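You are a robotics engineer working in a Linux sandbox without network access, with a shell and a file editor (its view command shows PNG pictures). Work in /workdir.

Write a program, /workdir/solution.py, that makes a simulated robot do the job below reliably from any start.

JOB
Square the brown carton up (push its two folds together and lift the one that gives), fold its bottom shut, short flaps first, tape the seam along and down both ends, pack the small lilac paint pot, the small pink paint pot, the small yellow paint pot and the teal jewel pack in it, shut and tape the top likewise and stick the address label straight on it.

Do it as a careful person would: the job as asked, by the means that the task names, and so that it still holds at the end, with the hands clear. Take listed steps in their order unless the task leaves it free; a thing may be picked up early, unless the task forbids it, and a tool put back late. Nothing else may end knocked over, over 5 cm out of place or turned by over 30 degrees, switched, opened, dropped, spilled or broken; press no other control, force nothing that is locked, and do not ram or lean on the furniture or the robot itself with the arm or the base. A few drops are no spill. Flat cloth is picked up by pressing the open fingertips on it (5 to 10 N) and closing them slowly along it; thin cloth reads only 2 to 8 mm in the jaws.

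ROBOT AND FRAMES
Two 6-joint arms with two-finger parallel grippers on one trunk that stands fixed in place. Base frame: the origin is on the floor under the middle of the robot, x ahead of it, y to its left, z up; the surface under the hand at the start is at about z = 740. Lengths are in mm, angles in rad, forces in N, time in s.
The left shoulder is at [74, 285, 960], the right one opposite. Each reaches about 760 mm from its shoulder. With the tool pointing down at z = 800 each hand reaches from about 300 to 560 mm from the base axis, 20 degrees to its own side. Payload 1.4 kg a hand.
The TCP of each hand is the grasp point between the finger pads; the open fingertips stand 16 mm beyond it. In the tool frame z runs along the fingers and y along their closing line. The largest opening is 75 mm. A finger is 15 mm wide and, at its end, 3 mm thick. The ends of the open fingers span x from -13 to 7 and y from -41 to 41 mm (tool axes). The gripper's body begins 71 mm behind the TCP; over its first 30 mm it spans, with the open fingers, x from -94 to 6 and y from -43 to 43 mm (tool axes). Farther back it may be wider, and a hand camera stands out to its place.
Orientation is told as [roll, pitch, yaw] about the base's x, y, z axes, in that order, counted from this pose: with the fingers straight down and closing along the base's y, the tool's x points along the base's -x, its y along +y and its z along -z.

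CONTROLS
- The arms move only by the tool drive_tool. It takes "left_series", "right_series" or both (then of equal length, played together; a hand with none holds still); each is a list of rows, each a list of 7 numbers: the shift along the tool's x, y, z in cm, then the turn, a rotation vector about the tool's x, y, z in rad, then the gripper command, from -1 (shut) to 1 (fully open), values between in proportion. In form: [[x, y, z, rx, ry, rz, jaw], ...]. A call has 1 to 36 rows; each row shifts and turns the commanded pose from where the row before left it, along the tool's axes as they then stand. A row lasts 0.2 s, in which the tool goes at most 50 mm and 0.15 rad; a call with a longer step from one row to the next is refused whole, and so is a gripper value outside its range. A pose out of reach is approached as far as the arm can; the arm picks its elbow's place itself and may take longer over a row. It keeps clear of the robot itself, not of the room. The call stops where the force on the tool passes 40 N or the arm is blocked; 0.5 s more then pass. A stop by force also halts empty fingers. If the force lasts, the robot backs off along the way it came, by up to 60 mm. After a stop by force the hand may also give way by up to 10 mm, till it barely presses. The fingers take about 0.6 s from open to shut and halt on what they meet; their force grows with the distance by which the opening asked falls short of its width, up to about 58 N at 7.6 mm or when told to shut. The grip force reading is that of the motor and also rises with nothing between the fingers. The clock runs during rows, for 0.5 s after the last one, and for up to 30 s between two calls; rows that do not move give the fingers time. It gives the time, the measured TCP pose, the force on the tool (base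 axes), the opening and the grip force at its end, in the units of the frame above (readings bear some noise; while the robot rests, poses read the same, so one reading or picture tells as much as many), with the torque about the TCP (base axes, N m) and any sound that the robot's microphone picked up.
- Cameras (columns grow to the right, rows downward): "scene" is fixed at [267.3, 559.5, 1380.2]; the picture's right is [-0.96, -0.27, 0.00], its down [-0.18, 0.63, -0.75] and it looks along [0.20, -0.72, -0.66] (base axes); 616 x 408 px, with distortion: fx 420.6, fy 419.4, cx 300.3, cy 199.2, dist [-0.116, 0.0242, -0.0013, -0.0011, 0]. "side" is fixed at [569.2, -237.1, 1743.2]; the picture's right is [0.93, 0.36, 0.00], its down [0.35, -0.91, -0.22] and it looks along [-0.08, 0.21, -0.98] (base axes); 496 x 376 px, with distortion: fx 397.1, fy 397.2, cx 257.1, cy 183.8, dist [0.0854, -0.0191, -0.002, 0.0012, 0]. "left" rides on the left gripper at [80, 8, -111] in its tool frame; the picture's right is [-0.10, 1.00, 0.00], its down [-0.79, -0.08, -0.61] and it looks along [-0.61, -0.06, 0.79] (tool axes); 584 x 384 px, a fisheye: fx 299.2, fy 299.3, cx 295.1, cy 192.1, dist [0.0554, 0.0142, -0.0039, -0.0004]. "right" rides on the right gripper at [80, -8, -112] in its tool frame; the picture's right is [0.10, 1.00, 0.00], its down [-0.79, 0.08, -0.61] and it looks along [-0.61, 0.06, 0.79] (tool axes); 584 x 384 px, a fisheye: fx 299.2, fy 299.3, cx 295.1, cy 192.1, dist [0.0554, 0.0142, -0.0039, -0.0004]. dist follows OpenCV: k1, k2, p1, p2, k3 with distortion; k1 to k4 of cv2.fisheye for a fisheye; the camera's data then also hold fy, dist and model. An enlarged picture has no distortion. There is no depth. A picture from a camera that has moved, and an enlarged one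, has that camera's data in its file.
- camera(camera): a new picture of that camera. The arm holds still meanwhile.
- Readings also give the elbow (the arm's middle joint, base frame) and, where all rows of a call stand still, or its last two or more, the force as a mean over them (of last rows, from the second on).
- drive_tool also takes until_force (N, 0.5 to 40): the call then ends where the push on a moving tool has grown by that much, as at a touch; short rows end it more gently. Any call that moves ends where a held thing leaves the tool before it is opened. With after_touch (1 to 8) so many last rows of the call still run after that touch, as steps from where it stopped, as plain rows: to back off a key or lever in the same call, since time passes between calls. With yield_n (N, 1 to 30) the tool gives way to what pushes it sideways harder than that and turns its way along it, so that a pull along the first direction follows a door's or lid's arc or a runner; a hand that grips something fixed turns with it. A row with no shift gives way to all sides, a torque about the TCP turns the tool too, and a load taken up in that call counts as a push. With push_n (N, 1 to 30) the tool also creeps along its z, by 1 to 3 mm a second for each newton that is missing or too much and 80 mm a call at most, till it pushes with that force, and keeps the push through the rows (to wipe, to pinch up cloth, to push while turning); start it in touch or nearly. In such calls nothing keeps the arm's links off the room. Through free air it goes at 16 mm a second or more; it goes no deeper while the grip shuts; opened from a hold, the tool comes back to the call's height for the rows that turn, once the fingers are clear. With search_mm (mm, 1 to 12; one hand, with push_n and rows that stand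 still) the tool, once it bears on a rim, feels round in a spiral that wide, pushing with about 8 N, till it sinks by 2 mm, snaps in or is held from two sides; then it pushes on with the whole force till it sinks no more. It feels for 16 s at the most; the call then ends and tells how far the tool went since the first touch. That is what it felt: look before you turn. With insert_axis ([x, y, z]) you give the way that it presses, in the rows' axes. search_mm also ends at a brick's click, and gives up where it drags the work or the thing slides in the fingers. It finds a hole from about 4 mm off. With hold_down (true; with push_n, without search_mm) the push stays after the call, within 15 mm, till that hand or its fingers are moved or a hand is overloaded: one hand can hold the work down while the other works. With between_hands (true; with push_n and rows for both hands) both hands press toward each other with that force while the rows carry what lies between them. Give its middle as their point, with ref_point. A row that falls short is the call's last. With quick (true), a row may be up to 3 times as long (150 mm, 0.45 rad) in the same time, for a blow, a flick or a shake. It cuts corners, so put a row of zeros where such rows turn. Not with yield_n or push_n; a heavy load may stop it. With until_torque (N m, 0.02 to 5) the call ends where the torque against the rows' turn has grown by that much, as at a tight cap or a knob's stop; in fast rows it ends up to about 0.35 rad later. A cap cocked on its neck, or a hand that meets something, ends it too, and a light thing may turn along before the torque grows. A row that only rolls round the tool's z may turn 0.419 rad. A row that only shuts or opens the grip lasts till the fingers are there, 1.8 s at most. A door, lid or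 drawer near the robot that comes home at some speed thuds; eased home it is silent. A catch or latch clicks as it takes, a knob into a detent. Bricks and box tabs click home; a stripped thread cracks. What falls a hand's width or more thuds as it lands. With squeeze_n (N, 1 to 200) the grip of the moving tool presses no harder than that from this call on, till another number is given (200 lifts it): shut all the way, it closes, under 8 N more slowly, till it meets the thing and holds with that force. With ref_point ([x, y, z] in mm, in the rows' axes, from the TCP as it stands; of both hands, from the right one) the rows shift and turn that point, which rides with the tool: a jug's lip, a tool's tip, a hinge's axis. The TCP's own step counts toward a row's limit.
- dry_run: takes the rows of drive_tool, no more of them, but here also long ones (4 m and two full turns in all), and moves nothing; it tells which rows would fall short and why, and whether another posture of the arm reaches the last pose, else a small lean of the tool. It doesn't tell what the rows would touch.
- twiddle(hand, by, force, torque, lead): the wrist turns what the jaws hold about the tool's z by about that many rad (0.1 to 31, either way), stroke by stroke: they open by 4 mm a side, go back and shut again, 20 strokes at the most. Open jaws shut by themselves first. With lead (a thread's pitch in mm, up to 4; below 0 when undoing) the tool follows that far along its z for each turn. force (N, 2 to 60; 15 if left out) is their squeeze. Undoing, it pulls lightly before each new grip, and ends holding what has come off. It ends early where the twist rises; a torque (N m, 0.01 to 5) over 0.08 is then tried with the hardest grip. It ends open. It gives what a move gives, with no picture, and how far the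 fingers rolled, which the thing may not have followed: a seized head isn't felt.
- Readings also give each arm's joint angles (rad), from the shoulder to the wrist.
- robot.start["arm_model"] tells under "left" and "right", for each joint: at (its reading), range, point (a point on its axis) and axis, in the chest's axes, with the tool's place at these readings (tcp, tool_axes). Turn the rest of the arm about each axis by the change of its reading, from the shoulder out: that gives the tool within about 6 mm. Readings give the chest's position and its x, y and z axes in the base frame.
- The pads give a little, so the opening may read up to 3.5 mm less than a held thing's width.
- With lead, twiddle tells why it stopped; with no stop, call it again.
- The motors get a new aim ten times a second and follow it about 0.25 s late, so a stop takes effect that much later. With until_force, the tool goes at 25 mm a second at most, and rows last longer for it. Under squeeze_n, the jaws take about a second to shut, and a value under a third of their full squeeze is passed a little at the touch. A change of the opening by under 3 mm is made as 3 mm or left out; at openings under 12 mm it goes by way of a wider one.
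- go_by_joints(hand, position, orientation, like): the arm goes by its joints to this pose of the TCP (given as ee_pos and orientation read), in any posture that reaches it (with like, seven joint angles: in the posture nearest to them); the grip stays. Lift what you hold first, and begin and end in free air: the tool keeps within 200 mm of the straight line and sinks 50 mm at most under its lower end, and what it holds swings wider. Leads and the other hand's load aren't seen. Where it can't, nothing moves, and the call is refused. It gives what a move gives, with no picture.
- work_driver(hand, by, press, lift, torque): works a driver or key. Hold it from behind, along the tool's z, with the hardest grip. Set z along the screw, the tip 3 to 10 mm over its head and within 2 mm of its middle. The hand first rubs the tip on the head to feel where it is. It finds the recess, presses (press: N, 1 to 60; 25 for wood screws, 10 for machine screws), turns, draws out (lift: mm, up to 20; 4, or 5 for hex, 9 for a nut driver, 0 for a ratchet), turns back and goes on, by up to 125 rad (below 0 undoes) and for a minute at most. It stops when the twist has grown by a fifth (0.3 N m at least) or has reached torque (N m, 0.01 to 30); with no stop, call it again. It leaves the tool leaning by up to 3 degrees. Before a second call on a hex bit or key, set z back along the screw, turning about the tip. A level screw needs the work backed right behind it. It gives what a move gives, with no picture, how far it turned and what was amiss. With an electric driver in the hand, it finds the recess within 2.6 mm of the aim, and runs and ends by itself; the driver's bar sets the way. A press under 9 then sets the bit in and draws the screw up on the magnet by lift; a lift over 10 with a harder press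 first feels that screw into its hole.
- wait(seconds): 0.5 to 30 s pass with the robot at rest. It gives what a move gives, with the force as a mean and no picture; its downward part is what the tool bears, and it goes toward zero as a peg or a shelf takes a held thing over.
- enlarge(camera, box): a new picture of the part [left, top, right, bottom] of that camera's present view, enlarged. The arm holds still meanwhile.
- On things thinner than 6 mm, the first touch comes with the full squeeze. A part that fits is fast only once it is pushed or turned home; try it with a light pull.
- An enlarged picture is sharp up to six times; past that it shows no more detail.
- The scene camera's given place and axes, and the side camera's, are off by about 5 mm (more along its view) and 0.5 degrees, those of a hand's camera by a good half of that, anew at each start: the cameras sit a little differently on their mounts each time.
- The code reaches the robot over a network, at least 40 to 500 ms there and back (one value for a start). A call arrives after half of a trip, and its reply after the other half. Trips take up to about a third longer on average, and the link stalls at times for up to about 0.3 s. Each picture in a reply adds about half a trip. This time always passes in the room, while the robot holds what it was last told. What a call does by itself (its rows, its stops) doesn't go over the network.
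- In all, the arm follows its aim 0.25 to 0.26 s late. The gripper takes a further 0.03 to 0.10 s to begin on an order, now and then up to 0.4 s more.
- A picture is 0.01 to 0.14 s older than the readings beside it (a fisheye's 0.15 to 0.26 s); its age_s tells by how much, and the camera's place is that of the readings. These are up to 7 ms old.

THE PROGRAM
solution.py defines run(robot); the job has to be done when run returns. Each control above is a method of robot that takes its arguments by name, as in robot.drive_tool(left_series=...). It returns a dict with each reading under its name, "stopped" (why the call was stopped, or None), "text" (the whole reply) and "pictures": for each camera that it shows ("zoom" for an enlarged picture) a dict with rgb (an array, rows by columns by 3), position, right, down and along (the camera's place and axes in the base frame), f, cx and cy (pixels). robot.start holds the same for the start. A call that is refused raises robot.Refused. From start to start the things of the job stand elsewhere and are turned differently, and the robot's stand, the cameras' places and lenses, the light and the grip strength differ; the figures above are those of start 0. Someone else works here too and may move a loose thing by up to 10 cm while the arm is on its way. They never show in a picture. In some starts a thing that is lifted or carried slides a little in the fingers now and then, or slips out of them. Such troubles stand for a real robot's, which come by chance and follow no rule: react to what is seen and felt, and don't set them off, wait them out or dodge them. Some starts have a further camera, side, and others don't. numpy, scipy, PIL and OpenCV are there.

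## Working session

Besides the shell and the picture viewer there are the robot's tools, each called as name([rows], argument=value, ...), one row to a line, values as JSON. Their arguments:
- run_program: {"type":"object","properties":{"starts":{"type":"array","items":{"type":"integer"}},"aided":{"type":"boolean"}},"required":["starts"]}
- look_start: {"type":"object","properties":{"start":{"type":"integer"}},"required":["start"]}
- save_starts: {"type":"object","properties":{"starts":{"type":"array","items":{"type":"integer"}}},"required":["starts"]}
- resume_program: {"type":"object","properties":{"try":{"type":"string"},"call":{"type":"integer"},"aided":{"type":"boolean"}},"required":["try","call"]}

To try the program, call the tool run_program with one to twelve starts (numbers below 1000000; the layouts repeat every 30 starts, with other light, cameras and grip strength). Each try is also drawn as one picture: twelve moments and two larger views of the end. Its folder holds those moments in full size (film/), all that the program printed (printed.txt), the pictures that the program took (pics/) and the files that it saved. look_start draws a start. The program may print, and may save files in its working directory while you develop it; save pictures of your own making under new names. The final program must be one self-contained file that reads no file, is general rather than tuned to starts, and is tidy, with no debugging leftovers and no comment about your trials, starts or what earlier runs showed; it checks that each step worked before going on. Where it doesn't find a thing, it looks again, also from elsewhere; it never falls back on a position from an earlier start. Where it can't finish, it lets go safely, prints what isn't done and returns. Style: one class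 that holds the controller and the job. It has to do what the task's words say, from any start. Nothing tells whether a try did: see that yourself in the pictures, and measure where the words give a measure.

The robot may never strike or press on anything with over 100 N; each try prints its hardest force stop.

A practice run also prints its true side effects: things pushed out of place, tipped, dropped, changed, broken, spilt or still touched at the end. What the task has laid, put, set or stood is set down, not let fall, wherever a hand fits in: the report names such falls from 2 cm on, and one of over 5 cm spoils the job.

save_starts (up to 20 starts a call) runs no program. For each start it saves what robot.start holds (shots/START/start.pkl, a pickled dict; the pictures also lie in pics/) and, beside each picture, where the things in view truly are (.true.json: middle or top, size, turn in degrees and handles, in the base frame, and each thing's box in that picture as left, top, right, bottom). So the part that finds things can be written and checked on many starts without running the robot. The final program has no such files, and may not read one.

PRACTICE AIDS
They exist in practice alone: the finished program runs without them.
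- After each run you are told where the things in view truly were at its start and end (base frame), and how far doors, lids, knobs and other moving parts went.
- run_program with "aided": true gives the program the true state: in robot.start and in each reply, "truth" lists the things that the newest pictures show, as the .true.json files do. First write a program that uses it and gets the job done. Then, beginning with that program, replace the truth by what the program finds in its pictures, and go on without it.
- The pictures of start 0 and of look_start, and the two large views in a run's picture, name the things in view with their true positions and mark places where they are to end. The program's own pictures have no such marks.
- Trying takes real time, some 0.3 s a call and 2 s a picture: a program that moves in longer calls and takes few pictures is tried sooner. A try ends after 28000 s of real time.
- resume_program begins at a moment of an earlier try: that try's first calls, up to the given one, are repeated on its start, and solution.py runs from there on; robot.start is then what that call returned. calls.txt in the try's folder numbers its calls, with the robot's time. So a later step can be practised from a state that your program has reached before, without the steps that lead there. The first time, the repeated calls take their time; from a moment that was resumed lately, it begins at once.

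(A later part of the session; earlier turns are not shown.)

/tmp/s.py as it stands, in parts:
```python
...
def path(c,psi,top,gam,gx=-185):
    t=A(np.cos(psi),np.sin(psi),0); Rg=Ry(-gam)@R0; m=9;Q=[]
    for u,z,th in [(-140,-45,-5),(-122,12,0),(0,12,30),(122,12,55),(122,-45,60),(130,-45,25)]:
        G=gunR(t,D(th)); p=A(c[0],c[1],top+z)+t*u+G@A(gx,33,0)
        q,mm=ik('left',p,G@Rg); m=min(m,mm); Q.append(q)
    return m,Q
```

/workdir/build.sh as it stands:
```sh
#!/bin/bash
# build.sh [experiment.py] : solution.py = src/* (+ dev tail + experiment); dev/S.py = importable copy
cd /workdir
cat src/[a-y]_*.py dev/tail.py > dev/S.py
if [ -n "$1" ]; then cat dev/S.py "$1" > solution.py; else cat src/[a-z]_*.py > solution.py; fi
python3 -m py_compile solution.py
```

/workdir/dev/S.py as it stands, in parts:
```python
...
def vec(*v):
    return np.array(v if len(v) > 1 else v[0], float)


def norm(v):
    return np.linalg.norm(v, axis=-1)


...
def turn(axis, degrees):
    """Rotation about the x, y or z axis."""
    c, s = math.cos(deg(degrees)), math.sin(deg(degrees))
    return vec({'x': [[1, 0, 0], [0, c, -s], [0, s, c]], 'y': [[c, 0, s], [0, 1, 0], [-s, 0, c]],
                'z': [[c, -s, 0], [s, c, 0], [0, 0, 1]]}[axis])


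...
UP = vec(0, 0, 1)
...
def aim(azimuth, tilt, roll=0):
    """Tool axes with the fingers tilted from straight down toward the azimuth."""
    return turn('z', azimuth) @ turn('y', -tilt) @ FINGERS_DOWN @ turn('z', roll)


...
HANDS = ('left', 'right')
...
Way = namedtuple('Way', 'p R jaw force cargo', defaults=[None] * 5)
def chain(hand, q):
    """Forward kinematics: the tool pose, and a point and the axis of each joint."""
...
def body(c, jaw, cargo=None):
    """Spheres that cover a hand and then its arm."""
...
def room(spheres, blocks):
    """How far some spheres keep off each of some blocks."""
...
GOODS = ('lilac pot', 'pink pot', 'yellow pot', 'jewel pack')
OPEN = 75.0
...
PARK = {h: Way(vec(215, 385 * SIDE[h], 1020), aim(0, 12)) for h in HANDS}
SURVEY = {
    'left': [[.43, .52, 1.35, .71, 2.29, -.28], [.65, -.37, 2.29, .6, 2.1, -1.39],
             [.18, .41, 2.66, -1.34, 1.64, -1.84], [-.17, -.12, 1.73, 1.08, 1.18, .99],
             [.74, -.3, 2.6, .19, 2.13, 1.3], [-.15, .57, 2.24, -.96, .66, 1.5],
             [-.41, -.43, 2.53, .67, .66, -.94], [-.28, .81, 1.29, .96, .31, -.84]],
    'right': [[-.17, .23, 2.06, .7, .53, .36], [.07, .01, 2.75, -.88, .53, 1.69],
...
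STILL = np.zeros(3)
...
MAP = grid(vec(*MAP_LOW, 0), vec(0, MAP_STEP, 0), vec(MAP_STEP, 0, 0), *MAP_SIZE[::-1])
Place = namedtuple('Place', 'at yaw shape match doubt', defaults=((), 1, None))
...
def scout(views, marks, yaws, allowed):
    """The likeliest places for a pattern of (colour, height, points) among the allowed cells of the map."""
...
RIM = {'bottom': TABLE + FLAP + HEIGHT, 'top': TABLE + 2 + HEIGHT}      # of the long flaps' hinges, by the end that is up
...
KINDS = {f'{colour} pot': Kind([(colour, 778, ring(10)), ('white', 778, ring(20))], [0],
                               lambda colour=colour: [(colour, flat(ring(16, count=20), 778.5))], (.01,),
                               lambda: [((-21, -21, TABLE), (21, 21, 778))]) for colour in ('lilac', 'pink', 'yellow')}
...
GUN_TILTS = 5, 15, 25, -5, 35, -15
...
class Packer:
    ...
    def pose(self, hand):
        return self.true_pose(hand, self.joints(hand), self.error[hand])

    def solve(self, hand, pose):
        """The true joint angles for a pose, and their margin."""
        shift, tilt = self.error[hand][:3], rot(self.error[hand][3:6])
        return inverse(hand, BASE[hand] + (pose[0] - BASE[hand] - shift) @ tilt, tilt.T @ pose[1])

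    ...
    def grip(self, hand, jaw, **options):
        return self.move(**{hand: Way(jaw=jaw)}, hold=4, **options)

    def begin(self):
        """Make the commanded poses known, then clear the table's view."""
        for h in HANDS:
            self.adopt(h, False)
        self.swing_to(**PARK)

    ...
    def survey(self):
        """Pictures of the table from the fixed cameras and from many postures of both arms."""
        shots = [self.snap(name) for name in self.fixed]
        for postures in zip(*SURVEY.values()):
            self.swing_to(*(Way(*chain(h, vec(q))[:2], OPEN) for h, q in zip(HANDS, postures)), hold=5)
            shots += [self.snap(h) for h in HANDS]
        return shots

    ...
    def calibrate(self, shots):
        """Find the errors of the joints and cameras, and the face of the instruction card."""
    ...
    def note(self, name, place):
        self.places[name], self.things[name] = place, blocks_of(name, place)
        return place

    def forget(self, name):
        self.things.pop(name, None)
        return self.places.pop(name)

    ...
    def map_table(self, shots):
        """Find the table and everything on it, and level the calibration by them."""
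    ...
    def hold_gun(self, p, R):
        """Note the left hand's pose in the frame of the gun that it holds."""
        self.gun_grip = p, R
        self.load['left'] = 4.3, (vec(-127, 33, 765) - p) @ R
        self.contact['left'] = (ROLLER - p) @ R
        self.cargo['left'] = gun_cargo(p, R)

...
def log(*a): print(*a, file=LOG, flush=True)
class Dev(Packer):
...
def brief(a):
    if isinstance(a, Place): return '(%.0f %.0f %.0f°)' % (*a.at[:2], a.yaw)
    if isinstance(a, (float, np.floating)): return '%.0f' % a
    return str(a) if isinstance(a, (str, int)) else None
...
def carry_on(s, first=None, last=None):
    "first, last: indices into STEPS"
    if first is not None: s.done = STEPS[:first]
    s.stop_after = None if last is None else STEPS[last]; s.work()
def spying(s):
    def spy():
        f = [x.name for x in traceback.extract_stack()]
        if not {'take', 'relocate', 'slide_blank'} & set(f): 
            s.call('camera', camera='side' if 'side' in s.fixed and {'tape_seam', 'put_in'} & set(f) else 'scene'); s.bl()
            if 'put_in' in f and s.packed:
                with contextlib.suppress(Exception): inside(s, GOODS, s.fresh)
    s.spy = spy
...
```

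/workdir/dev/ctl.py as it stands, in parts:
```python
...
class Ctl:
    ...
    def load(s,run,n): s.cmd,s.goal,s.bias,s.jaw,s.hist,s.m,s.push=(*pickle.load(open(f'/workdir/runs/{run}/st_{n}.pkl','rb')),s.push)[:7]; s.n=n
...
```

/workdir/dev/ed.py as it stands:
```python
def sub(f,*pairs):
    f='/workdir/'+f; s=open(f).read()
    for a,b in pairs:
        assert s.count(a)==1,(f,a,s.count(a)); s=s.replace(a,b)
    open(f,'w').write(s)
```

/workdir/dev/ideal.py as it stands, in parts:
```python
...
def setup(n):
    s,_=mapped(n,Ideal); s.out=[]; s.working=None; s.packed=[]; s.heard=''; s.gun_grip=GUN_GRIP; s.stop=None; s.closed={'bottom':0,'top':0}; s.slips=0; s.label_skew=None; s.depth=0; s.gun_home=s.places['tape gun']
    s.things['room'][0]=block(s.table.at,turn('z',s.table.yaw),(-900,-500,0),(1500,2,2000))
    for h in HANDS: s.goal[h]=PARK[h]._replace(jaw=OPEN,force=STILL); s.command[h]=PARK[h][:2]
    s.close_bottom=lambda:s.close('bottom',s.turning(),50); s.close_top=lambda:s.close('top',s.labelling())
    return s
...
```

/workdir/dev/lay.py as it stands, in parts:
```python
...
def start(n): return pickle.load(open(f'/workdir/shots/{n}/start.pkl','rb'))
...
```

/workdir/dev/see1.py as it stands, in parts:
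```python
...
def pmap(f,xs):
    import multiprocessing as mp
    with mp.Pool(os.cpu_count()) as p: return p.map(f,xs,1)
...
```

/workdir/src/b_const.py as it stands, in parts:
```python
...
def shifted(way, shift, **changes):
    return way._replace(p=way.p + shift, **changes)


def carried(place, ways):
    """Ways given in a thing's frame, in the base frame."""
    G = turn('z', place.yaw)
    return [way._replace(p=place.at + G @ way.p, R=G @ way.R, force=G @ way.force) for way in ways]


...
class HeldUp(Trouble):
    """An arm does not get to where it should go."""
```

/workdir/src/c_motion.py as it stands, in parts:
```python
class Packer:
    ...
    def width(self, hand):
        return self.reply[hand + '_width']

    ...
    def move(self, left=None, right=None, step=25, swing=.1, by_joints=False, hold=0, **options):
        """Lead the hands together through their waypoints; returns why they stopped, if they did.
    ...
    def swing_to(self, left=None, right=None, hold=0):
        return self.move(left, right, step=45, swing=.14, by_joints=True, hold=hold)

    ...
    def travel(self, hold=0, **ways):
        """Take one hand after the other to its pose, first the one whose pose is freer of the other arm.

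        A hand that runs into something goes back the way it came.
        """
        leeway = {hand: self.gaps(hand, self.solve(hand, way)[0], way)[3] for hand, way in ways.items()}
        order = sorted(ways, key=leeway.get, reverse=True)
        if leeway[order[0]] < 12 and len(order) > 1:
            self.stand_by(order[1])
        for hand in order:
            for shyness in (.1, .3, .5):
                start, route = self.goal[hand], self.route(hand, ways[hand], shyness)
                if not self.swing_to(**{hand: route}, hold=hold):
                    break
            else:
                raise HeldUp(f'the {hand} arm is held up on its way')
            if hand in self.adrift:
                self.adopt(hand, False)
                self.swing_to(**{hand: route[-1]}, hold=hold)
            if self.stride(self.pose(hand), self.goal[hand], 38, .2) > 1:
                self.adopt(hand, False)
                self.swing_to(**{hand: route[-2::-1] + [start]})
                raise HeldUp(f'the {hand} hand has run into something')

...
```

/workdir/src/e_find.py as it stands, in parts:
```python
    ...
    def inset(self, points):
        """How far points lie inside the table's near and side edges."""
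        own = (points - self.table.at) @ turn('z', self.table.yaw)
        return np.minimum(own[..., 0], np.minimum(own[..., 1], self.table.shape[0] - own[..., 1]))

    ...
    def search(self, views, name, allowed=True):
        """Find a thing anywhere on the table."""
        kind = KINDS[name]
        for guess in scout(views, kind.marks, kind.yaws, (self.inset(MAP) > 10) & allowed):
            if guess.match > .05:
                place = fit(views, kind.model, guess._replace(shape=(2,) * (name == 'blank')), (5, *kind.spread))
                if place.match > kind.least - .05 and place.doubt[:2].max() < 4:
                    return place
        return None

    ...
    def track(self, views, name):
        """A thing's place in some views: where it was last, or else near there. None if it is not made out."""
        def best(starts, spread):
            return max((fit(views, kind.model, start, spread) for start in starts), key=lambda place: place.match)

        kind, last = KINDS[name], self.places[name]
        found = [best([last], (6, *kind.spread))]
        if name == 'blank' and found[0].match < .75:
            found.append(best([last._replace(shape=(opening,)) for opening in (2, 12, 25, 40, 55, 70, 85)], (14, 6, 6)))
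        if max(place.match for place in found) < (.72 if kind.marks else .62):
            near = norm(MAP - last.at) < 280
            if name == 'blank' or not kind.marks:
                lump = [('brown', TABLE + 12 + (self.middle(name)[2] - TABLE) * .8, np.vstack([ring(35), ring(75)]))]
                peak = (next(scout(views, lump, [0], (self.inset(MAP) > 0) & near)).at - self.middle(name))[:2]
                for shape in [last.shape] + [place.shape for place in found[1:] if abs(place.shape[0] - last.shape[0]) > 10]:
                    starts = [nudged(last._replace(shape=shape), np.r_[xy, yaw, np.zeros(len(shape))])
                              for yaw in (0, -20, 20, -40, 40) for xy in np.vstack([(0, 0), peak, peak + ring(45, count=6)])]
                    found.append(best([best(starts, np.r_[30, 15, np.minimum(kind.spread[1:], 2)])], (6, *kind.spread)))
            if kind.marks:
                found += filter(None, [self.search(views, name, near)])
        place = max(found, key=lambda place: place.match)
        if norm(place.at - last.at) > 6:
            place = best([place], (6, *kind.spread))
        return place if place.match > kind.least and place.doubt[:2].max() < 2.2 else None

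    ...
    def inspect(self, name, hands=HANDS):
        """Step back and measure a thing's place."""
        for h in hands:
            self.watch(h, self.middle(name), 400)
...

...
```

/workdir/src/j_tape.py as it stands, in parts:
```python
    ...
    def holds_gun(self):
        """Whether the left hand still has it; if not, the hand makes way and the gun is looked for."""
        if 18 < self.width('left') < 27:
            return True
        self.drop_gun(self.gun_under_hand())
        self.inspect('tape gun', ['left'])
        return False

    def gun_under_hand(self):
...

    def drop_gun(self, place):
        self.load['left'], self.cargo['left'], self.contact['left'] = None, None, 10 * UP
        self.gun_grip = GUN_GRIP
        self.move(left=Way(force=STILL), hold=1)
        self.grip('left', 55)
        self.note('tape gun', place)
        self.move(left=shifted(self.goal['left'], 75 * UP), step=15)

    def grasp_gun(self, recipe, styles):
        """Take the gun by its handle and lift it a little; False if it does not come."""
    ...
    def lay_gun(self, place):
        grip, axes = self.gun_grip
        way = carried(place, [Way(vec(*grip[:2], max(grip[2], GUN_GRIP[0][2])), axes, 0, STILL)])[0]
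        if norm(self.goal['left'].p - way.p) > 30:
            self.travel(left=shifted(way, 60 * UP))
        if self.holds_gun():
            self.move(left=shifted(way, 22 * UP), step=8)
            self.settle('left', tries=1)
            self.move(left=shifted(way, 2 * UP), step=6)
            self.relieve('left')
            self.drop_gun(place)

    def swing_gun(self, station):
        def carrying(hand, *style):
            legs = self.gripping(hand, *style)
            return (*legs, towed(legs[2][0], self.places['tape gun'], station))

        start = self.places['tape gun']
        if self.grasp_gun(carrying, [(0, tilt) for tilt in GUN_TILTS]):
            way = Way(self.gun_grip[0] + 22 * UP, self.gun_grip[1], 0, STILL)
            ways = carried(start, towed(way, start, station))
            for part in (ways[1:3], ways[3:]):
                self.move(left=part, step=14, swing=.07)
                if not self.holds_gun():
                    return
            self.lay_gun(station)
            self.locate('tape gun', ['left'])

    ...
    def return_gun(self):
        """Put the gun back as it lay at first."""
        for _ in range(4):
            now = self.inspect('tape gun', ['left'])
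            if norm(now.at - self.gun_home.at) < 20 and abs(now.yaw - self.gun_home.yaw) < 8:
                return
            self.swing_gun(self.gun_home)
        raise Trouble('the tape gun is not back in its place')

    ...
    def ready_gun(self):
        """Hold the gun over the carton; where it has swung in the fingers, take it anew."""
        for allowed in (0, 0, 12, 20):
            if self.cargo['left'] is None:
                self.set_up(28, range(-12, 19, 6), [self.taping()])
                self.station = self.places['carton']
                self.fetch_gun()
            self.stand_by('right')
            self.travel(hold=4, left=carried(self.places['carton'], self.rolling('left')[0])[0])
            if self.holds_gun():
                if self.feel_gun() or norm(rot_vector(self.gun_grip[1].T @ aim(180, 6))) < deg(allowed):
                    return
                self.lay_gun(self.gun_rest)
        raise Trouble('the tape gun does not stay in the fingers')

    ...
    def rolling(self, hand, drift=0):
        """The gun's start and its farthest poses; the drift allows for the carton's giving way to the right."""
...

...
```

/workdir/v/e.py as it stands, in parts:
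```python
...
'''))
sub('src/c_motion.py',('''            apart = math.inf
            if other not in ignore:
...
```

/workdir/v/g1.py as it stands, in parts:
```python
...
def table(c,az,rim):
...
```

```bash
cd /workdir; export OMP_NUM_THREADS=1; python3 - <<'E'
import sys; sys.path.insert(0,'dev')
from ed import sub
sub('src/c_motion.py',("""                if not self.swing_to(**{hand: route}, hold=hold):
                    break
            else:""","""                if not self.swing_to(**{hand: route}, hold=hold):
                    break
                if self.load[hand] and not self.holds_gun():
                    raise Slipped('the tape gun has slipped out of the fingers')
            else:"""))
sub('src/b_const.py',('''    """An arm does not get to where it should go."""
''','''    """An arm does not get to where it should go."""


class Slipped(Trouble):
    """A hand has lost what it was carrying."""
'''))
sub('src/e_find.py',('''        """Find a thing anywhere on the table."""
        kind = KINDS[name]
        for guess in scout(views, kind.marks, kind.yaws, (self.inset(MAP) > 10) & allowed):''',
'''        """Find a thing anywhere on the table; once it has been handled, the tape gun may lie any way round and jut out."""
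        kind, yaws, margin = KINDS[name], KINDS[name].yaws, 10
        if name == 'tape gun' and self.gun_home:
            yaws, margin = range(-120, 240, 4), -220
        for guess in scout(views, kind.marks, yaws, (self.inset(MAP) > margin) & allowed):'''),
("near = norm(MAP - last.at) < 280","near = norm(MAP - last.at) < (450 if name == 'tape gun' else 280)"))
sub('src/j_tape.py',("""        if norm(self.goal['left'].p - way.p) > 30:
            self.travel(left=shifted(way, 60 * UP))
        if self.holds_gun():
            self.move(left=shifted(way, 22 * UP), step=8)
""","""        if norm(self.goal['left'].p - way.p) > 30:
            with contextlib.suppress(Slipped):
                self.travel(left=shifted(way, 60 * UP))
        if self.holds_gun():
            self.move(left=shifted(way, 22 * UP), step=8)
"""),
("""        if 18 < self.width('left') < 27:
            return True
        self.drop_gun(self.gun_under_hand())
        self.inspect('tape gun', ['left'])
        return False
""","""        if self.load['left'] and not 18 < self.width('left') < 27:
            self.drop_gun(self.gun_under_hand())
            self.inspect('tape gun', ['left'])
        return self.load['left'] is not None
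"""),
("""        self.move(left=shifted(self.goal['left'], 75 * UP), step=15)
""","""        if self.goal['left'].p[2] < 900:
            self.move(left=shifted(self.goal['left'], 75 * UP), step=15)
"""),
("""        if self.grasp_gun(carrying, [(0, tilt) for tilt in GUN_TILTS]):""","""        if self.grasp_gun(carrying, [(0, tilt) for tilt in GUN_TILTS] + [(180, 6)]):"""),
("""            self.swing_gun(self.gun_home)
""","""            self.swing_gun(self.gun_rest if now.yaw > self.gun_rest.yaw + 20 else self.gun_home)
"""),
("""            self.travel(hold=4, left=carried(self.places['carton'], self.rolling('left')[0])[0])
            if self.holds_gun():""","""            with contextlib.suppress(Slipped):
                self.travel(hold=4, left=carried(self.places['carton'], self.rolling('left')[0])[0])
            if self.holds_gun():"""),
("for allowed in (0, 0, 12, 20):","for allowed in (0, 0, 12, 20, 20):"),
)
E
grep -n "lay_gun\|holds_gun\|drop_gun" src/*.py; sed -n 1,200p dev/ideal.py | cut -c1-220 | head -90
```

```text
src/c_motion.py:295:                if self.load[hand] and not self.holds_gun():
src/j_tape.py:17:    def holds_gun(self):
src/j_tape.py:20:            self.drop_gun(self.gun_under_hand())
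src/j_tape.py:29:    def drop_gun(self, place):
src/j_tape.py:51:        return self.holds_gun()
src/j_tape.py:53:    def lay_gun(self, place):
src/j_tape.py:59:        if self.holds_gun():
src/j_tape.py:64:            self.drop_gun(place)
src/j_tape.py:77:                if not self.holds_gun():
src/j_tape.py:79:            self.lay_gun(station)
src/j_tape.py:137:            if self.holds_gun():
src/j_tape.py:140:                self.lay_gun(self.gun_rest)
src/j_tape.py:313:                self.lay_gun(self.gun_rest)
src/j_tape.py:328:            self.lay_gun(self.gun_rest)
src/m_job.py:21:            self.lay_gun(self.gun_rest or self.gun_home)
"""python3 ../dev/ideal.py [layouts] [-v] : the whole job with an ideal robot; reports reach and clearance problems"""
from see1 import *
import see1, io
def _fit(views,model,place,spread,reach=None):
    f=sys._getframe(1).f_code.co_name
    return place._replace(match=0 if f=='label_on_feeder' else 1-.01*(len(place.shape)==6 and (place.shape[2]==5)+(place.shape[4]==5))-(len(place.shape)==2 and place.shape[0]!=0)*.1)
import S as SS
SS.fit=_fit; SS.bottom_is_up=lambda *a: False
class Ideal(Dev):
    verbose=None; t=0
    def call(s,control,**k):
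        s.t+=k.get('seconds',.3); s.reply=dict(s.reply,t=s.t); return s.reply
    def pose(s,h): return s.goal[h][:2]
    def width(s,h): return s.goal[h].jaw or (21.8 if h=='left' else 43)
    def look(s,n): return make_view(n,s.robot.start['pictures'][n])
    def track(s,v,name): return s.places[name]._replace(doubt=None)
    def settle(s,*h,**k): s.t+=1.2
    def save(s,name=''): pass
    def play(s,plans,**k):
        st=[f.name for f in traceback.extract_stack() if f.filename.endswith('S.py') and f.name not in('move','g','_follow','follow','swing_to','attempt')]
        leg=[f.frame.f_locals['leg'] for f in __import__('inspect').stack(0) if f.function=='_follow']
        free='travel' in st or 'convey' in st; worst={}
        for steps in zip(*plans.values()):
            for h,(c,w,b) in zip(plans,steps): s.command[h],s.goal[h],s.bias[h]=c,w,b
            for h,(c,w,b) in zip(plans,steps):
                q,m=s.solve(h,w); names=['table','chest','shoulder','arm']+[n for n,bs in s.things.items() for _ in bs]; g=s.gaps(h,q,Way(),() if free else ('table',))
                qc=inverse(h,*c)[0]; cb=body(chain(h,qc),w.jaw); o=HANDS[h=='left']; ob=body(chain(o,inverse(o,*s.command[o])[0]),s.goal[o].jaw)
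                for n,v in list(zip(names,g))+[('margin',100*m+2),('cmdchest',clearance(cb,CHEST).min()+8),('cmdarm',(spatial.distance.cdist(cb[:,:3],ob[:,:3])-cb[:,3:]-ob[:,3]).min())]:
                    if v<0 and (free or n not in (s.working,'blank','carton') and not(n=='table' and s.cargo[h] is not None)) and v<worst.get((h,n),0): worst[h,n]=v
        worst={k:v for k,v in worst.items() if v<{'blank':-8,'arm':-29}.get(k[1],-3) or k[1] in('margin','cmdarm','cmdchest')}
        if worst: s.out.append(f' !{[n for n in st if n not in ("travel","approach","position")][-1]}{leg or ""} '+' '.join(f'{h[0]}:{n}{v:.0f}' for (h,n),v in worst.items()))
        s.t+=.2*len(next(iter(plans.values())))+.8; s.heard+='rip'+'snap'*(getattr(s,'stop',None) is not None and tuple(s.stop[:3:2])==(132,25)); s.reply=dict(s.reply,t=s.t)
    def approach(s,name,*a,**k): s.working=name; return super().approach(name,*a,**k)
    def choose_station(s,name,*a,**k):
        t=time.process_time(); r=Packer.choose_station(s,name,*a,**k); f=[x.name for x in traceback.extract_stack() if x.name not in('g','position','set_up','choose_station')][-1]
        v=s.rehearse(name,r[0],a[2],GOODS)[0]
        if r[0] is not s.places[name] or v<8 or time.process_time()-t>4: s.out.append(f'{f[-5:]}{brief(r[0])}{min(v,14):.0f}'+('' if r[1] is r[0] else ' via'+brief(r[1]))+('' if r[0] is not s.places[name] else ' stay')+(
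        return r
    def stage(s,st):
        r=Packer.stage(s,st); s.out.append('%.1f'%r[0]) if r[0]<1 else 0; return r
    def tell_apart(s,st):
        s.forget('blank' if 'blank' in st else 'upended carton'); s.note('carton',st['carton']); [s.watch(h,s.middle('carton'),400) for h in HANDS]; return 'carton'
    def draw_in(s,name):
        p=s.places[name]; h0={h:s.goal[h].p for h in HANDS}; s.legs=None; super().draw_in(name); s.note(name,p._replace(at=p.at+s.drawn*(1,1,0))); s.out.append('drawn '+name+brief(p)+brief(s.places[name]))
    def follow(s,plan,leg,*a,**k):
        for l in plan.values():
            if len(l)==5 and len(l[3])==3: s.drawn=l[3][-1].p-l[2][0].p
        return super().follow(plan,leg,*a,**k)
    def feel_gun(s): s.hold_gun(vec(-199,33.7,759.5),aim(180,3)); return True
    def relocate(s,name,*a): p=s.places[name]; r=super().relocate(name,*a); s.out.append('reloc '+name.split()[0]+'(%d %d>%d %d)'%(*p.at[:2],*s.places[name].at[:2])); return r
STEPS=[('erect',),('close_bottom',),('flip',),('pack',),('close_top',),('stick_label',),('return_gun',)]
def setup(n):
    s,_=mapped(n,Ideal); s.out=[]; s.working=None; s.packed=[]; s.heard=''; s.gun_grip=GUN_GRIP; s.stop=None; s.closed={'bottom':0,'top':0}; s.slips=0; s.label_skew=None; s.depth=0; s.gun_home=s.places['tape gun']
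    s.things['room'][0]=block(s.table.at,turn('z',s.table.yaw),(-900,-500,0),(1500,2,2000))
    for h in HANDS: s.goal[h]=PARK[h]._replace(jaw=OPEN,force=STILL); s.command[h]=PARK[h][:2]
    s.close_bottom=lambda:s.close('bottom',s.turning(),50); s.close_top=lambda:s.close('top',s.labelling())
    return s
def job(n):
    s=setup(n); t0=time.process_time()
    for step in STEPS:
        try: getattr(s,step[0])(*step[1:])
        except Exception as e:
            s.out.append(f'FAILED {step[0]} {e!r} '+str([(f.name,f.lineno) for f in traceback.extract_tb(e.__traceback__) if f.name!='g'][-4:])); break
    return f'== {n}: sim {s.t:.0f} cpu {time.process_time()-t0:.0f}: '+'; '.join(k for k,_ in itertools.groupby(s.out)).replace(';   !','\n   !')
if __name__=='__main__':
    ns=[int(a) for a in sys.argv[1:] if a.isdigit()] or LAYS
    for r in pmap(job,ns): print(r)
```

```bash
cd /workdir; export OMP_NUM_THREADS=1; python3 - <<'E'
import sys; sys.path.insert(0,'dev')
from ed import sub
sub('src/j_tape.py',("        if norm(self.goal['left'].p - way.p) > 30:\n            with","        if self.holds_gun() and norm(self.goal['left'].p - way.p) > 30:\n            with"))
E
./build.sh; cd v; cat > t_gun.py <<'E'
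import sys; sys.path.insert(0,'../dev')
from ideal import *
def trial(a):
    n,x,y,yaw=a
    s=setup(n); home=s.places['tape gun']
    off=(vec(392,268,0)-H1.at)@turn('z',H1.yaw)
    s.forget('blank'); [s.forget(g) for g in GOODS]
    s.note('carton',Place(vec(408,2,0),26,(RIM['top'],90,47,90,47,90)))
    s.note('tape gun',Place(vec(x,y,0)-turn('z',yaw)@off,yaw)); t=time.process_time()
    try:
        s.ready_gun(); s.lay_gun(s.gun_rest); s.return_gun(); r='ok'
    except Exception as e: r=f'FAILED {e!r} '+str([f.name for f in traceback.extract_tb(e.__traceback__) if f.name!='g'][-4:])
    return f'{a} {r} cpu {time.process_time()-t:.0f} '+'; '.join(k for k,_ in itertools.groupby(s.out))
H1=setup(1).places['tape gun']
if __name__=='__main__':
    for r in pmap(trial,[(1,429,395,109),(1,440,380,140),(1,380,330,170),(1,450,300,-20),(1,480,330,60),(0,429,395,109),(4,330,420,120),(5,420,300,100)]): print(r)
E
timeout 560 python3 t_gun.py 2>&1 | cut -c1-330
```

```text
(1, 429, 395, 109) ok cpu 1 h_gun(408 415 70°)14;  !grasp_gun l:room-14;  !swing_gun l:room-9
(1, 440, 380, 140) ok cpu 1 h_gun(408 415 70°)14;  !grasp_gun l:room-17;  !swing_gun l:room-8
(1, 380, 330, 170) ok cpu 1 h_gun(408 415 70°)14
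(1, 450, 300, -20) ok cpu 3 h_gun(383 415 78°)14
(1, 480, 330, 60) ok cpu 1 h_gun(408 415 70°)14;  !grasp_gun l:room-37;  !swing_gun l:room-20
(0, 429, 395, 109) ok cpu 1 h_gun(408 464 70°)14
(4, 330, 420, 120) ok cpu 2 y_gun(425 45 28°)14; h_gun(360 528 85°)14;  !grasp_gun l:room-11;  !swing_gun l:room-8
(5, 420, 300, 100) ok cpu 1 h_gun(408 465 70°)14
```

```bash
cd /workdir; export OMP_NUM_THREADS=1; grep -n "def carry_on" -A16 dev/tail.py | cut -c1-260; cd v; python3 - <<'E'
import sys; sys.path.insert(0,'../dev')
from ideal import *
s=setup(1); print('home',s.places['tape gun'][:2], s.table[:3]); s.forget('blank'); [s.forget(g) for g in GOODS]
s.note('carton',Place(vec(408,2,0),26,(RIM['top'],90,47,90,47,90)))
for h in HANDS:
    qs=[s.solve(h,PARK[h])[0]]+[vec(q) for q in SURVEY[h]]+[s.solve(h,PARK[h])[0]]
    print(h,[round(min(room(body(chain(h,a+(b-a)*t),75),s.things['carton']).min() for t in np.linspace(0,1,15))) for a,b in zip(qs,qs[1:])])
E
```

```text
160:def carry_on(s, first=None, last=None):
161-    "first, last: indices into STEPS"
162-    if first is not None: s.done = STEPS[:first]
163-    s.stop_after = None if last is None else STEPS[last]; s.work()
164-def spying(s):
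165-    def spy():
166-        f = [x.name for x in traceback.extract_stack()]
167-        if not {'take', 'relocate', 'slide_blank'} & set(f): 
168-            s.call('camera', camera='side' if 'side' in s.fixed and {'tape_seam', 'put_in'} & set(f) else 'scene'); s.bl()
169-            if 'put_in' in f and s.packed:
170-                with contextlib.suppress(Exception): inside(s, GOODS, s.fresh)
171-    s.spy = spy
172-def _feel(s):
173-    r = Packer.feel_gun(s); t = s.fresh.get('red tape gun'); (p, R), (g, A) = s.pose('left'), s.gun_grip
174-    log(f'#{s.n}   grip', g, 'turned', np.degrees(rot_vector(A @ aim(180, 0).T)), *(('centre err', (p + R @ A.T @ (vec(-141.5, 50, 769) - g) - vec(t['centre']))) if t else ())); return r
175-Dev.feel_gun = _feel
176-def inside(s, names=None, T=None):
home (array([535.7, 258.9,   0. ]), np.float64(14.610635158122667)) (array([ 194.9, -543.7,    0. ]), np.float64(0.5), (np.float64(937.9747098944351),))
left [81, 81, 55, 71, 41, -2, 78, 129, 129]
right [83, 24, 42, 63, 95, 14, 7, 137, 137]
```

```bash
cd /workdir; export OMP_NUM_THREADS=1; grep -n "def survey" -A16 src/d_calib.py; sed -n 126,159p dev/tail.py | cut -c1-220; cd v; python3 - <<'E'
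import sys; sys.path.insert(0,'../dev')
from ideal import *
s=setup(1); s.note('carton',Place(vec(408,2,0),26,(RIM['top'],90,47,90,47,90)))
for h,order in (('left',[0,1,2,3,4,6,7]),('left',[0,1,2,3,4,7,6]),('right',[0,1,2,3,4,6,7]),('right',[0,1,2,3,4,7,6])):
    qs=[s.solve(h,PARK[h])[0]]+[vec(SURVEY[h][i]) for i in order]+[s.solve(h,PARK[h])[0]]
    print(h,order,[round(min(room(body(chain(h,a+(b-a)*t),75),s.things['carton']).min() for t in np.linspace(0,1,15))) for a,b in zip(qs,qs[1:])])
E
```

```text
25:    def survey(self):
26-        """Pictures of the table from the fixed cameras and from many postures of both arms."""
27-        shots = [self.snap(name) for name in self.fixed]
28-        for postures in zip(*SURVEY.values()):
29-            self.swing_to(*(Way(*chain(h, vec(q))[:2], OPEN) for h, q in zip(HANDS, postures)), hold=5)
30-            shots += [self.snap(h) for h in HANDS]
31-        return shots
32-
33-    def find_fingers(self, hand, shots):
34-        """Note which pixels the open fingers leave clear; returns the rays to their tips."""
35-        views = [view for view, _ in shots if view.name == hand]
36-        grey = np.sort([cv2.cvtColor(view.rgb, cv2.COLOR_RGB2GRAY) for view in views], 0)[-2].astype(np.float32)
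37-        own = views[0]._replace(at=self.mount[hand][0], R=self.mount[hand][1])
38-        rays = []
39-        for tip in FINGERTIPS:
40-            points = grid(tip + vec(0, -12, 16), vec(0, .25, 0), vec(0, 0, -.25), 97, 140)
41-            patch = lookup(grey, project(own, points), cv2.INTER_CUBIC)
    return True
def started(robot):
    s = Dev(robot); s.prepare(); s.save('mapped'); return s
def _map(s, shots):
    keep('shots', (shots, s.mount, s.T, s.fixed)); Packer.map_table(s, shots)
Dev.map_table = _map
def again(robot):
    "resume from the newest state saved on this start at this moment"
    import glob
    start = re.search(r'_start(\d+)', os.getcwd()).group(1)
    for f in sorted(glob.glob(f'/workdir/runs/*_start{start}/log.txt'), reverse=True):
        for n, t in re.findall(r'== saved .* at call (\d+) t ([\d.]+)', open(f).read()):
            if -.15 < robot.start['t'] - float(t) < 6:
                s = resume(robot, f.split('/')[-2], int(n)); [s.__dict__.setdefault(k, v) for k, v in dict(station=None, gun_rest=None, held=None, label_skew=None, slips=0, upset=False, adrift=set(), closed={'bottom': 0,
                return s
    raise RuntimeError(f'no state at t {robot.start["t"]}')
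def _persist(s, what, step, tries=3):
    def logged():
        try: step()
        except Exception as e:
            log('!! TROUBLE', what, repr(e)[:200], [(f.name, f.lineno) for f in traceback.extract_tb(e.__traceback__) if f.name not in ('g', 'logged', '<lambda>')][-6:]); raise
    if what in getattr(s, 'done', ()): return True
    if getattr(s, 'stop_after', None) in getattr(s, 'done', ()): return True
    ok = Packer.persist(s, what, logged, tries); s.depth = 0
    if ok and 'clear' not in what: s.done = [*getattr(s, 'done', ()), what]; s.save(what.split()[0] + ' ' + what.split()[-1])
    return ok
Dev.persist = _persist
def _saving(name):
    f = getattr(Dev, name)
    def g(s, *a, **k):
        r = f(s, *a, **k); d = s.depth; s.save(name); s.depth = d; return r
    setattr(Dev, name, g)
for _n in ('fold_shorts', 'fold_longs'): _saving(_n)
STEPS = ['find the things', 'square the carton up', 'shut and tape the bottom', 'turn the carton over', 'pack the goods', 'shut and tape the top', 'stick the label on', 'put the tape gun back']
left [0, 1, 2, 3, 4, 6, 7] [81, 81, 55, 71, 41, 41, 129, 129]
left [0, 1, 2, 3, 4, 7, 6] [81, 81, 55, 71, 41, 19, 129, 198]
right [0, 1, 2, 3, 4, 6, 7] [83, 24, 42, 63, 95, 165, 137, 137]
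right [0, 1, 2, 3, 4, 7, 6] [83, 24, 42, 63, 95, 137, 137, 220]
```

```bash
cd /workdir; export OMP_NUM_THREADS=1; cat > x/t9.py <<'E'
def run(robot):
    for h in HANDS: del SURVEY[h][5]
    s = Dev(robot); spying(s); s.verbose = False; lost = s.pose('left')
    s.gun_home = Place(vec(535.7, 258.9, 0), 14.6); s.gun_rest = Place(vec(408, 415, 0), 70)
    s.begin(); shots = s.survey(); s.swing_to(**PARK); s.calibrate(shots); s.map_table(shots)
    log({k: brief(v) for k, v in s.places.items()})
    for n in ('blank', 'tape gun', *GOODS):
        if n in s.places: s.forget(n)
    s.note('carton', Place(vec(408, 2, 0), 26, (RIM['top'], 90, 47, 90, 47, 90))); s.packed = list(GOODS); s.closed = {'bottom': 3, 'top': 2}
    s.travel(left=Way(*lost, OPEN, STILL)); s.hold_gun(vec(-199, 33.7, 759.5), aim(180, 3)); s.grip('left', 0)
    log('holds', s.holds_gun(), brief(s.places['tape gun']))
    carry_on(s, 5)
E
./build.sh x/t9.py
```

```text
(no output)
```

resume_program(try="114_start121", call=704)

```text
start 121: the program crashed; ended at 1155 s after 0 calls; force stops 0; side effects: none; picture: runs/117_start121/film.png
truly, at the start (base frame, mm): brown carton middle [515.0, 31.0, 742.0], turned -119.0 degrees; small lilac paint pot middle [593.0, -219.0, 759.0], turned 5.0 degrees; brown carton inside top [476.0, 52.0, 818.0], turned -119.0 degrees; small pink paint pot middle [360.0, -230.0, 759.0], turned -63.0 degrees; small yellow paint pot middle [394.0, -416.0, 759.0], turned 32.0 degrees; teal jewel pack middle [297.0, -333.0, 753.0], turned 39.0 degrees; address label middle [562.0, -359.0, 815.0], turned -59.0 degrees; brown carton back bottom flap middle [365.0, -58.0, 751.0], turned to 0.0 degrees (shut 90.0, open 0.0); brown carton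 right bottom flap middle [352.0, -91.0, 744.0], turned to -0.0 degrees (shut 90.0, open 0.0); brown carton front bottom flap middle [437.0, 73.0, 742.0], turned to 0.0 degrees (shut 90.0, open 0.0); brown carton left bottom flap middle [458.0, 102.0, 748.0], turned to 0.0 degrees (shut 90.0, open 0.0); brown carton back wall middle [443.0, -101.0, 751.0], turned to 178.0 degrees (shut 90.0, open 0.0); brown carton right wall middle [426.0, -132.0, 744.0], turned to 2.0 degrees (shut 90.0, open 0.0); brown carton left wall middle [532.0, 61.0, 748.0], turned to 2.0 degrees (shut 90.0, open 0.0); red tape gun middle [392.0, 268.0, 769.0], turned 14.0 degrees; brown carton back top flap middle [521.0, -143.0, 751.0], turned to 0.0 degrees (shut 90.0, open 0.0)
truly, at the end (base frame, mm): brown carton middle [443.0, -66.0, 792.0], turned -154.0 degrees; brown carton inside top [410.0, 3.0, 748.0], turned -154.0 degrees; small pink paint pot middle [418.0, 45.0, 765.0], turned -70.0 degrees; small yellow paint pot middle [376.0, 21.0, 765.0], turned -101.0 degrees; address label middle [562.0, -359.0, 815.0], turned -59.0 degrees; red tape gun middle [429.0, 395.0, 769.0], turned 109.0 degrees; brown carton back top flap middle [386.0, 45.0, 868.0], turned to 50.0 degrees (shut 90.0, open 0.0); brown carton left top flap middle [475.0, 35.0, 837.0], turned to 93.7 degrees (shut 90.0, open 0.0); brown carton back wall middle [373.0, 71.0, 792.0], turned to 91.0 degrees (shut 90.0, open 0.0); brown carton left wall middle [509.0, 52.0, 792.0], turned to 89.0 degrees (shut 90.0, open 0.0); folded teal t-shirt middle [567.0, 497.0, 771.0], turned -87.0 degrees; folded teal t-shirt middle [575.0, 501.0, 750.0], turned -91.0 degrees; brown carton left bottom flap middle [475.0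, 35.0, 745.0], turned to 89.8 degrees (shut 90.0, open 0.0); brown carton back bottom flap middle [390.0, 37.0, 742.0], turned to 90.1 degrees (shut 90.0, open 0.0); brown carton front top flap middle [431.0, -40.0, 869.0], turned to 47.7 degrees (shut 90.0, open 0.0); brown carton right top flap middle [342.0, -29.0, 841.0], turned to 87.7 degrees (shut 90.0, open 0.0)
truly, parts that move: brown carton back bottom flap turns from 90 (shut) to 0 (open) degrees: 0 at the start, 0 to 90.1 on the way, 90.1 at the end; brown carton right bottom flap turns from 90 (shut) to 0 (open) degrees: -0 at the start, -0 to -0 on the way, -0 at the end; brown carton front bottom flap turns from 90 (shut) to 0 (open) degrees: 0 at the start, 0 to 0 on the way, 0 at the end; brown carton left bottom flap turns from 90 (shut) to 0 (open) degrees: 0 at the start, 0 to 89.8 on the way, 89.8 at the end; brown carton back wall turns from 90 (shut) to 0 (open) degrees: 178 at the start, 91 to 178 on the way, 91 at the end; brown carton right wall turns from 90 (shut) to 0 (open) degrees: 2 at the start, 2 to 2 on the way, 2 at the end; brown carton left wall turns from 90 (shut) to 0 (open) degrees: 2 at the start, 2 to 89 on the way, 89 at the end; brown carton back top flap turns from 90 (shut) to 0 (open) degrees: 0 at the start, 0 to 50 on the way, 50 at the end
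Traceback (most recent call last):
  File "solution.py", line 2848, in run
    s = Dev(robot); spying(s); s.verbose = False; lost = s.pose('left')
  File "solution.py", line 698, in __init__
    view = make_view(hand, robot.start['pictures'][hand])
                           ~~~~~~~~~~~~~~~~~~~~~~~^^^^^^
KeyError: 'left'
```

```bash
cd /workdir; cp v/final_114.py solution.py; grep -v "leg\|settle" runs/117_start121/log.txt | cut -c1-170 | head -60
```

```text
(no output)
```

```bash
cd /workdir; export OMP_NUM_THREADS=1; python3 - <<'E'
import sys; sys.path.insert(0,'dev')
from ed import sub
sub('x/t9.py',("    s = Dev(robot); spying","    robot.wait(seconds=1); pics = {c: robot.camera(camera=c)['pictures'][c] for c in ('scene', 'side', 'left', 'right')}; robot.start.update(robot.wait(seconds=.5), pictures=pics)\n    s = Dev(robot); spying"))
E
grep -n "robot.start" src/*.py dev/tail.py | cut -c1-170; ./build.sh x/t9.py
```

```text
src/c_motion.py:6:        self.reply = robot.start
src/c_motion.py:7:        self.fixed = [name for name in robot.start['pictures'] if name not in HANDS]
src/c_motion.py:21:            view = make_view(hand, robot.start['pictures'][hand])
dev/tail.py:49:    s = Dev.__new__(Dev); s.robot = robot; s.reply = robot.start
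dev/tail.py:53:    s.command, s.bias, s.load, s.n = {}, {}, dict.fromkeys(HANDS), n; s.goal = {h: Way(jaw=robot.start[h + '_width']) for h in HANDS}
dev/tail.py:138:            if -.15 < robot.start['t'] - float(t) < 6:
dev/tail.py:141:    raise RuntimeError(f'no state at t {robot.start["t"]}')
dev/tail.py:217:    for h in HANDS: s.goal[h] = s.goal[h]._replace(jaw=robot.start[h + '_width']); s.adopt(h, False)
```

resume_program(try="114_start121", call=704)

```text
start 121: the program ran to its end; ended at 1721 s after 347 calls; force stops 0; side effects: none; picture: runs/118_start121/film.png
truly, at the start (base frame, mm): brown carton middle [515.0, 31.0, 742.0], turned -119.0 degrees; small lilac paint pot middle [593.0, -219.0, 759.0], turned 5.0 degrees; brown carton inside top [476.0, 52.0, 818.0], turned -119.0 degrees; small pink paint pot middle [360.0, -230.0, 759.0], turned -63.0 degrees; small yellow paint pot middle [394.0, -416.0, 759.0], turned 32.0 degrees; teal jewel pack middle [297.0, -333.0, 753.0], turned 39.0 degrees; address label middle [562.0, -359.0, 815.0], turned -59.0 degrees; brown carton back bottom flap middle [365.0, -58.0, 751.0], turned to 0.0 degrees (shut 90.0, open 0.0); brown carton right bottom flap middle [352.0, -91.0, 744.0], turned to -0.0 degrees (shut 90.0, open 0.0); brown carton front bottom flap middle [437.0, 73.0, 742.0], turned to 0.0 degrees (shut 90.0, open 0.0); brown carton left bottom flap middle [458.0, 102.0, 748.0], turned to 0.0 degrees (shut 90.0, open 0.0); brown carton back wall middle [443.0, -101.0, 751.0], turned to 178.0 degrees (shut 90.0, open 0.0); brown carton right wall middle [426.0, -132.0, 744.0], turned to 2.0 degrees (shut 90.0, open 0.0); brown carton left wall middle [532.0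, 61.0, 748.0], turned to 2.0 degrees (shut 90.0, open 0.0); red tape gun middle [392.0, 268.0, 769.0], turned 14.0 degrees; brown carton back top flap middle [521.0, -143.0, 751.0], turned to 0.0 degrees (shut 90.0, open 0.0)
truly, at the end (base frame, mm): brown carton middle [434.0, -73.0, 792.0], turned -157.0 degrees; address label middle [420.0, -31.0, 845.0], turned -66.0 degrees; red tape gun middle [400.0, 271.0, 769.0], turned 15.0 degrees; brown carton right top flap middle [335.0, -31.0, 839.0], turned to 90.9 degrees (shut 90.0, open 0.0); brown carton right wall middle [300.0, -46.0, 792.0], turned to 89.0 degrees (shut 90.0, open 0.0); brown carton back wall middle [372.0, 67.0, 792.0], turned to 91.0 degrees (shut 90.0, open 0.0); brown carton back top flap middle [387.0, 32.0, 843.0], turned to 90.3 degrees (shut 90.0, open 0.0); brown carton front top flap middle [419.0, -38.0, 843.0], turned to 90.4 degrees (shut 90.0, open 0.0); folded teal t-shirt middle [567.0, 497.0, 771.0], turned -87.0 degrees; label feeder middle [585.0, -346.0, 777.0], turned -59.0 degrees
truly, parts that move: brown carton back bottom flap turns from 90 (shut) to 0 (open) degrees: 0 at the start, 0 to 90.1 on the way, 90 at the end; brown carton right bottom flap turns from 90 (shut) to 0 (open) degrees: -0 at the start, -0 to -0 on the way, -0 at the end; brown carton front bottom flap turns from 90 (shut) to 0 (open) degrees: 0 at the start, 0 to 90.1 on the way, 90 at the end; brown carton left bottom flap turns from 90 (shut) to 0 (open) degrees: 0 at the start, 0 to 89.8 on the way, 89.7 at the end; brown carton back wall turns from 90 (shut) to 0 (open) degrees: 178 at the start, 91 to 178 on the way, 91 at the end; brown carton right wall turns from 90 (shut) to 0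 (open) degrees: 2 at the start, 2 to 89 on the way, 89 at the end; brown carton left wall turns from 90 (shut) to 0 (open) degrees: 2 at the start, 2 to 89 on the way, 89 at the end; brown carton back top flap turns from 90 (shut) to 0 (open) degrees: 0 at the start, 0 to 90.5 on the way, 90.3 at the end
Taping once more: the tape gun is held up
Taping once more: the tape gun is held up
The parcel is packed, taped and labelled.
```

```bash
cd /workdir; cp v/final_114.py solution.py; grep -v "leg\|settle" runs/118_start121/log.txt | cut -c1-150 | head -50
```

```text
#27   saw tape gun (425 546 109°)  m0.79
#27   saw label (557 -361 30°)  m0.39
#27   saw card (703 -45 12°)  m0.34
{'tape gun': '(425 546 109°)', 'label': '(557 -361 30°)', 'card': '(703 -45 12°)'}
#31 t1229 > inspect tape gun
#36   saw tape gun (427 546 109°)  m0.90
holds False (427 546 109°)
#36 t1233 > close top
#36 t1233 >> inspect carton
#42   saw carton (403 3 26°) [843.  89.  46.  90.  49.  86.] m0.92
#42 T:  None None
#46 t1240 >> tape
#46 t1240 >>> ready_gun
#46 t1240 >>>> choose_station carton (400 1 28°) 0 70
    station (403 3 26°) stay
#46 t1240 >>>> fetch_gun
#46 t1240 >>>>> choose_station tape gun (409 463 70°) 0 70
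    station (409 413 70°) 
#46 t1240 >>>>> swing_gun (409 413 70°)
#46 t1240 >>>>>> grasp_gun
#51   saw tape gun (425 545 109°)  m0.75
#53 T:  None None
#57 T:  None None
#62 t1266 >>>>>> lay_gun (409 413 70°)
#71   saw tape gun (422 407 67°)  m0.59
#71 t1274 >>>>> choose_station tape gun (409 463 70°) 0 100
    station (422 407 67°) stay
#71 t1274 >>>>> grasp_gun
#75   saw tape gun (408 411 70°)  m0.77
#79   saw tape gun (409 410 70°)  m0.71
#81 T:  None None
#85 T:  None None
#91   grip [-196.8   33.   765.1] turned [0. 6. 0.]
#91 t1302 >>>> lay_gun (422 407 67°)
#98 t1317 >>>> choose_station carton (400 1 28°) 0 70
    station (403 3 26°) stay
#98 t1317 >>>> fetch_gun
#98 t1317 >>>>> choose_station tape gun (409 463 70°) 0 70
    station (422 407 67°) stay
#98 t1317 >>>>> grasp_gun
#102   saw tape gun (431 415 66°)  m0.78
#106   saw tape gun (430 416 66°)  m0.73
#108 T:  None None
#112 T:  None None
#118   grip [-194.6   32.1  748.1] turned [-0.  -2.5  0. ]
#118 t1341 >>>> lay_gun (422 407 67°)
#125 t1357 >>>> choose_station carton (400 1 28°) 0 70
    station (403 3 26°) stay
#125 t1357 >>>> fetch_gun
#125 t1357 >>>>> choose_station tape gun (409 463 70°) 0 70
```

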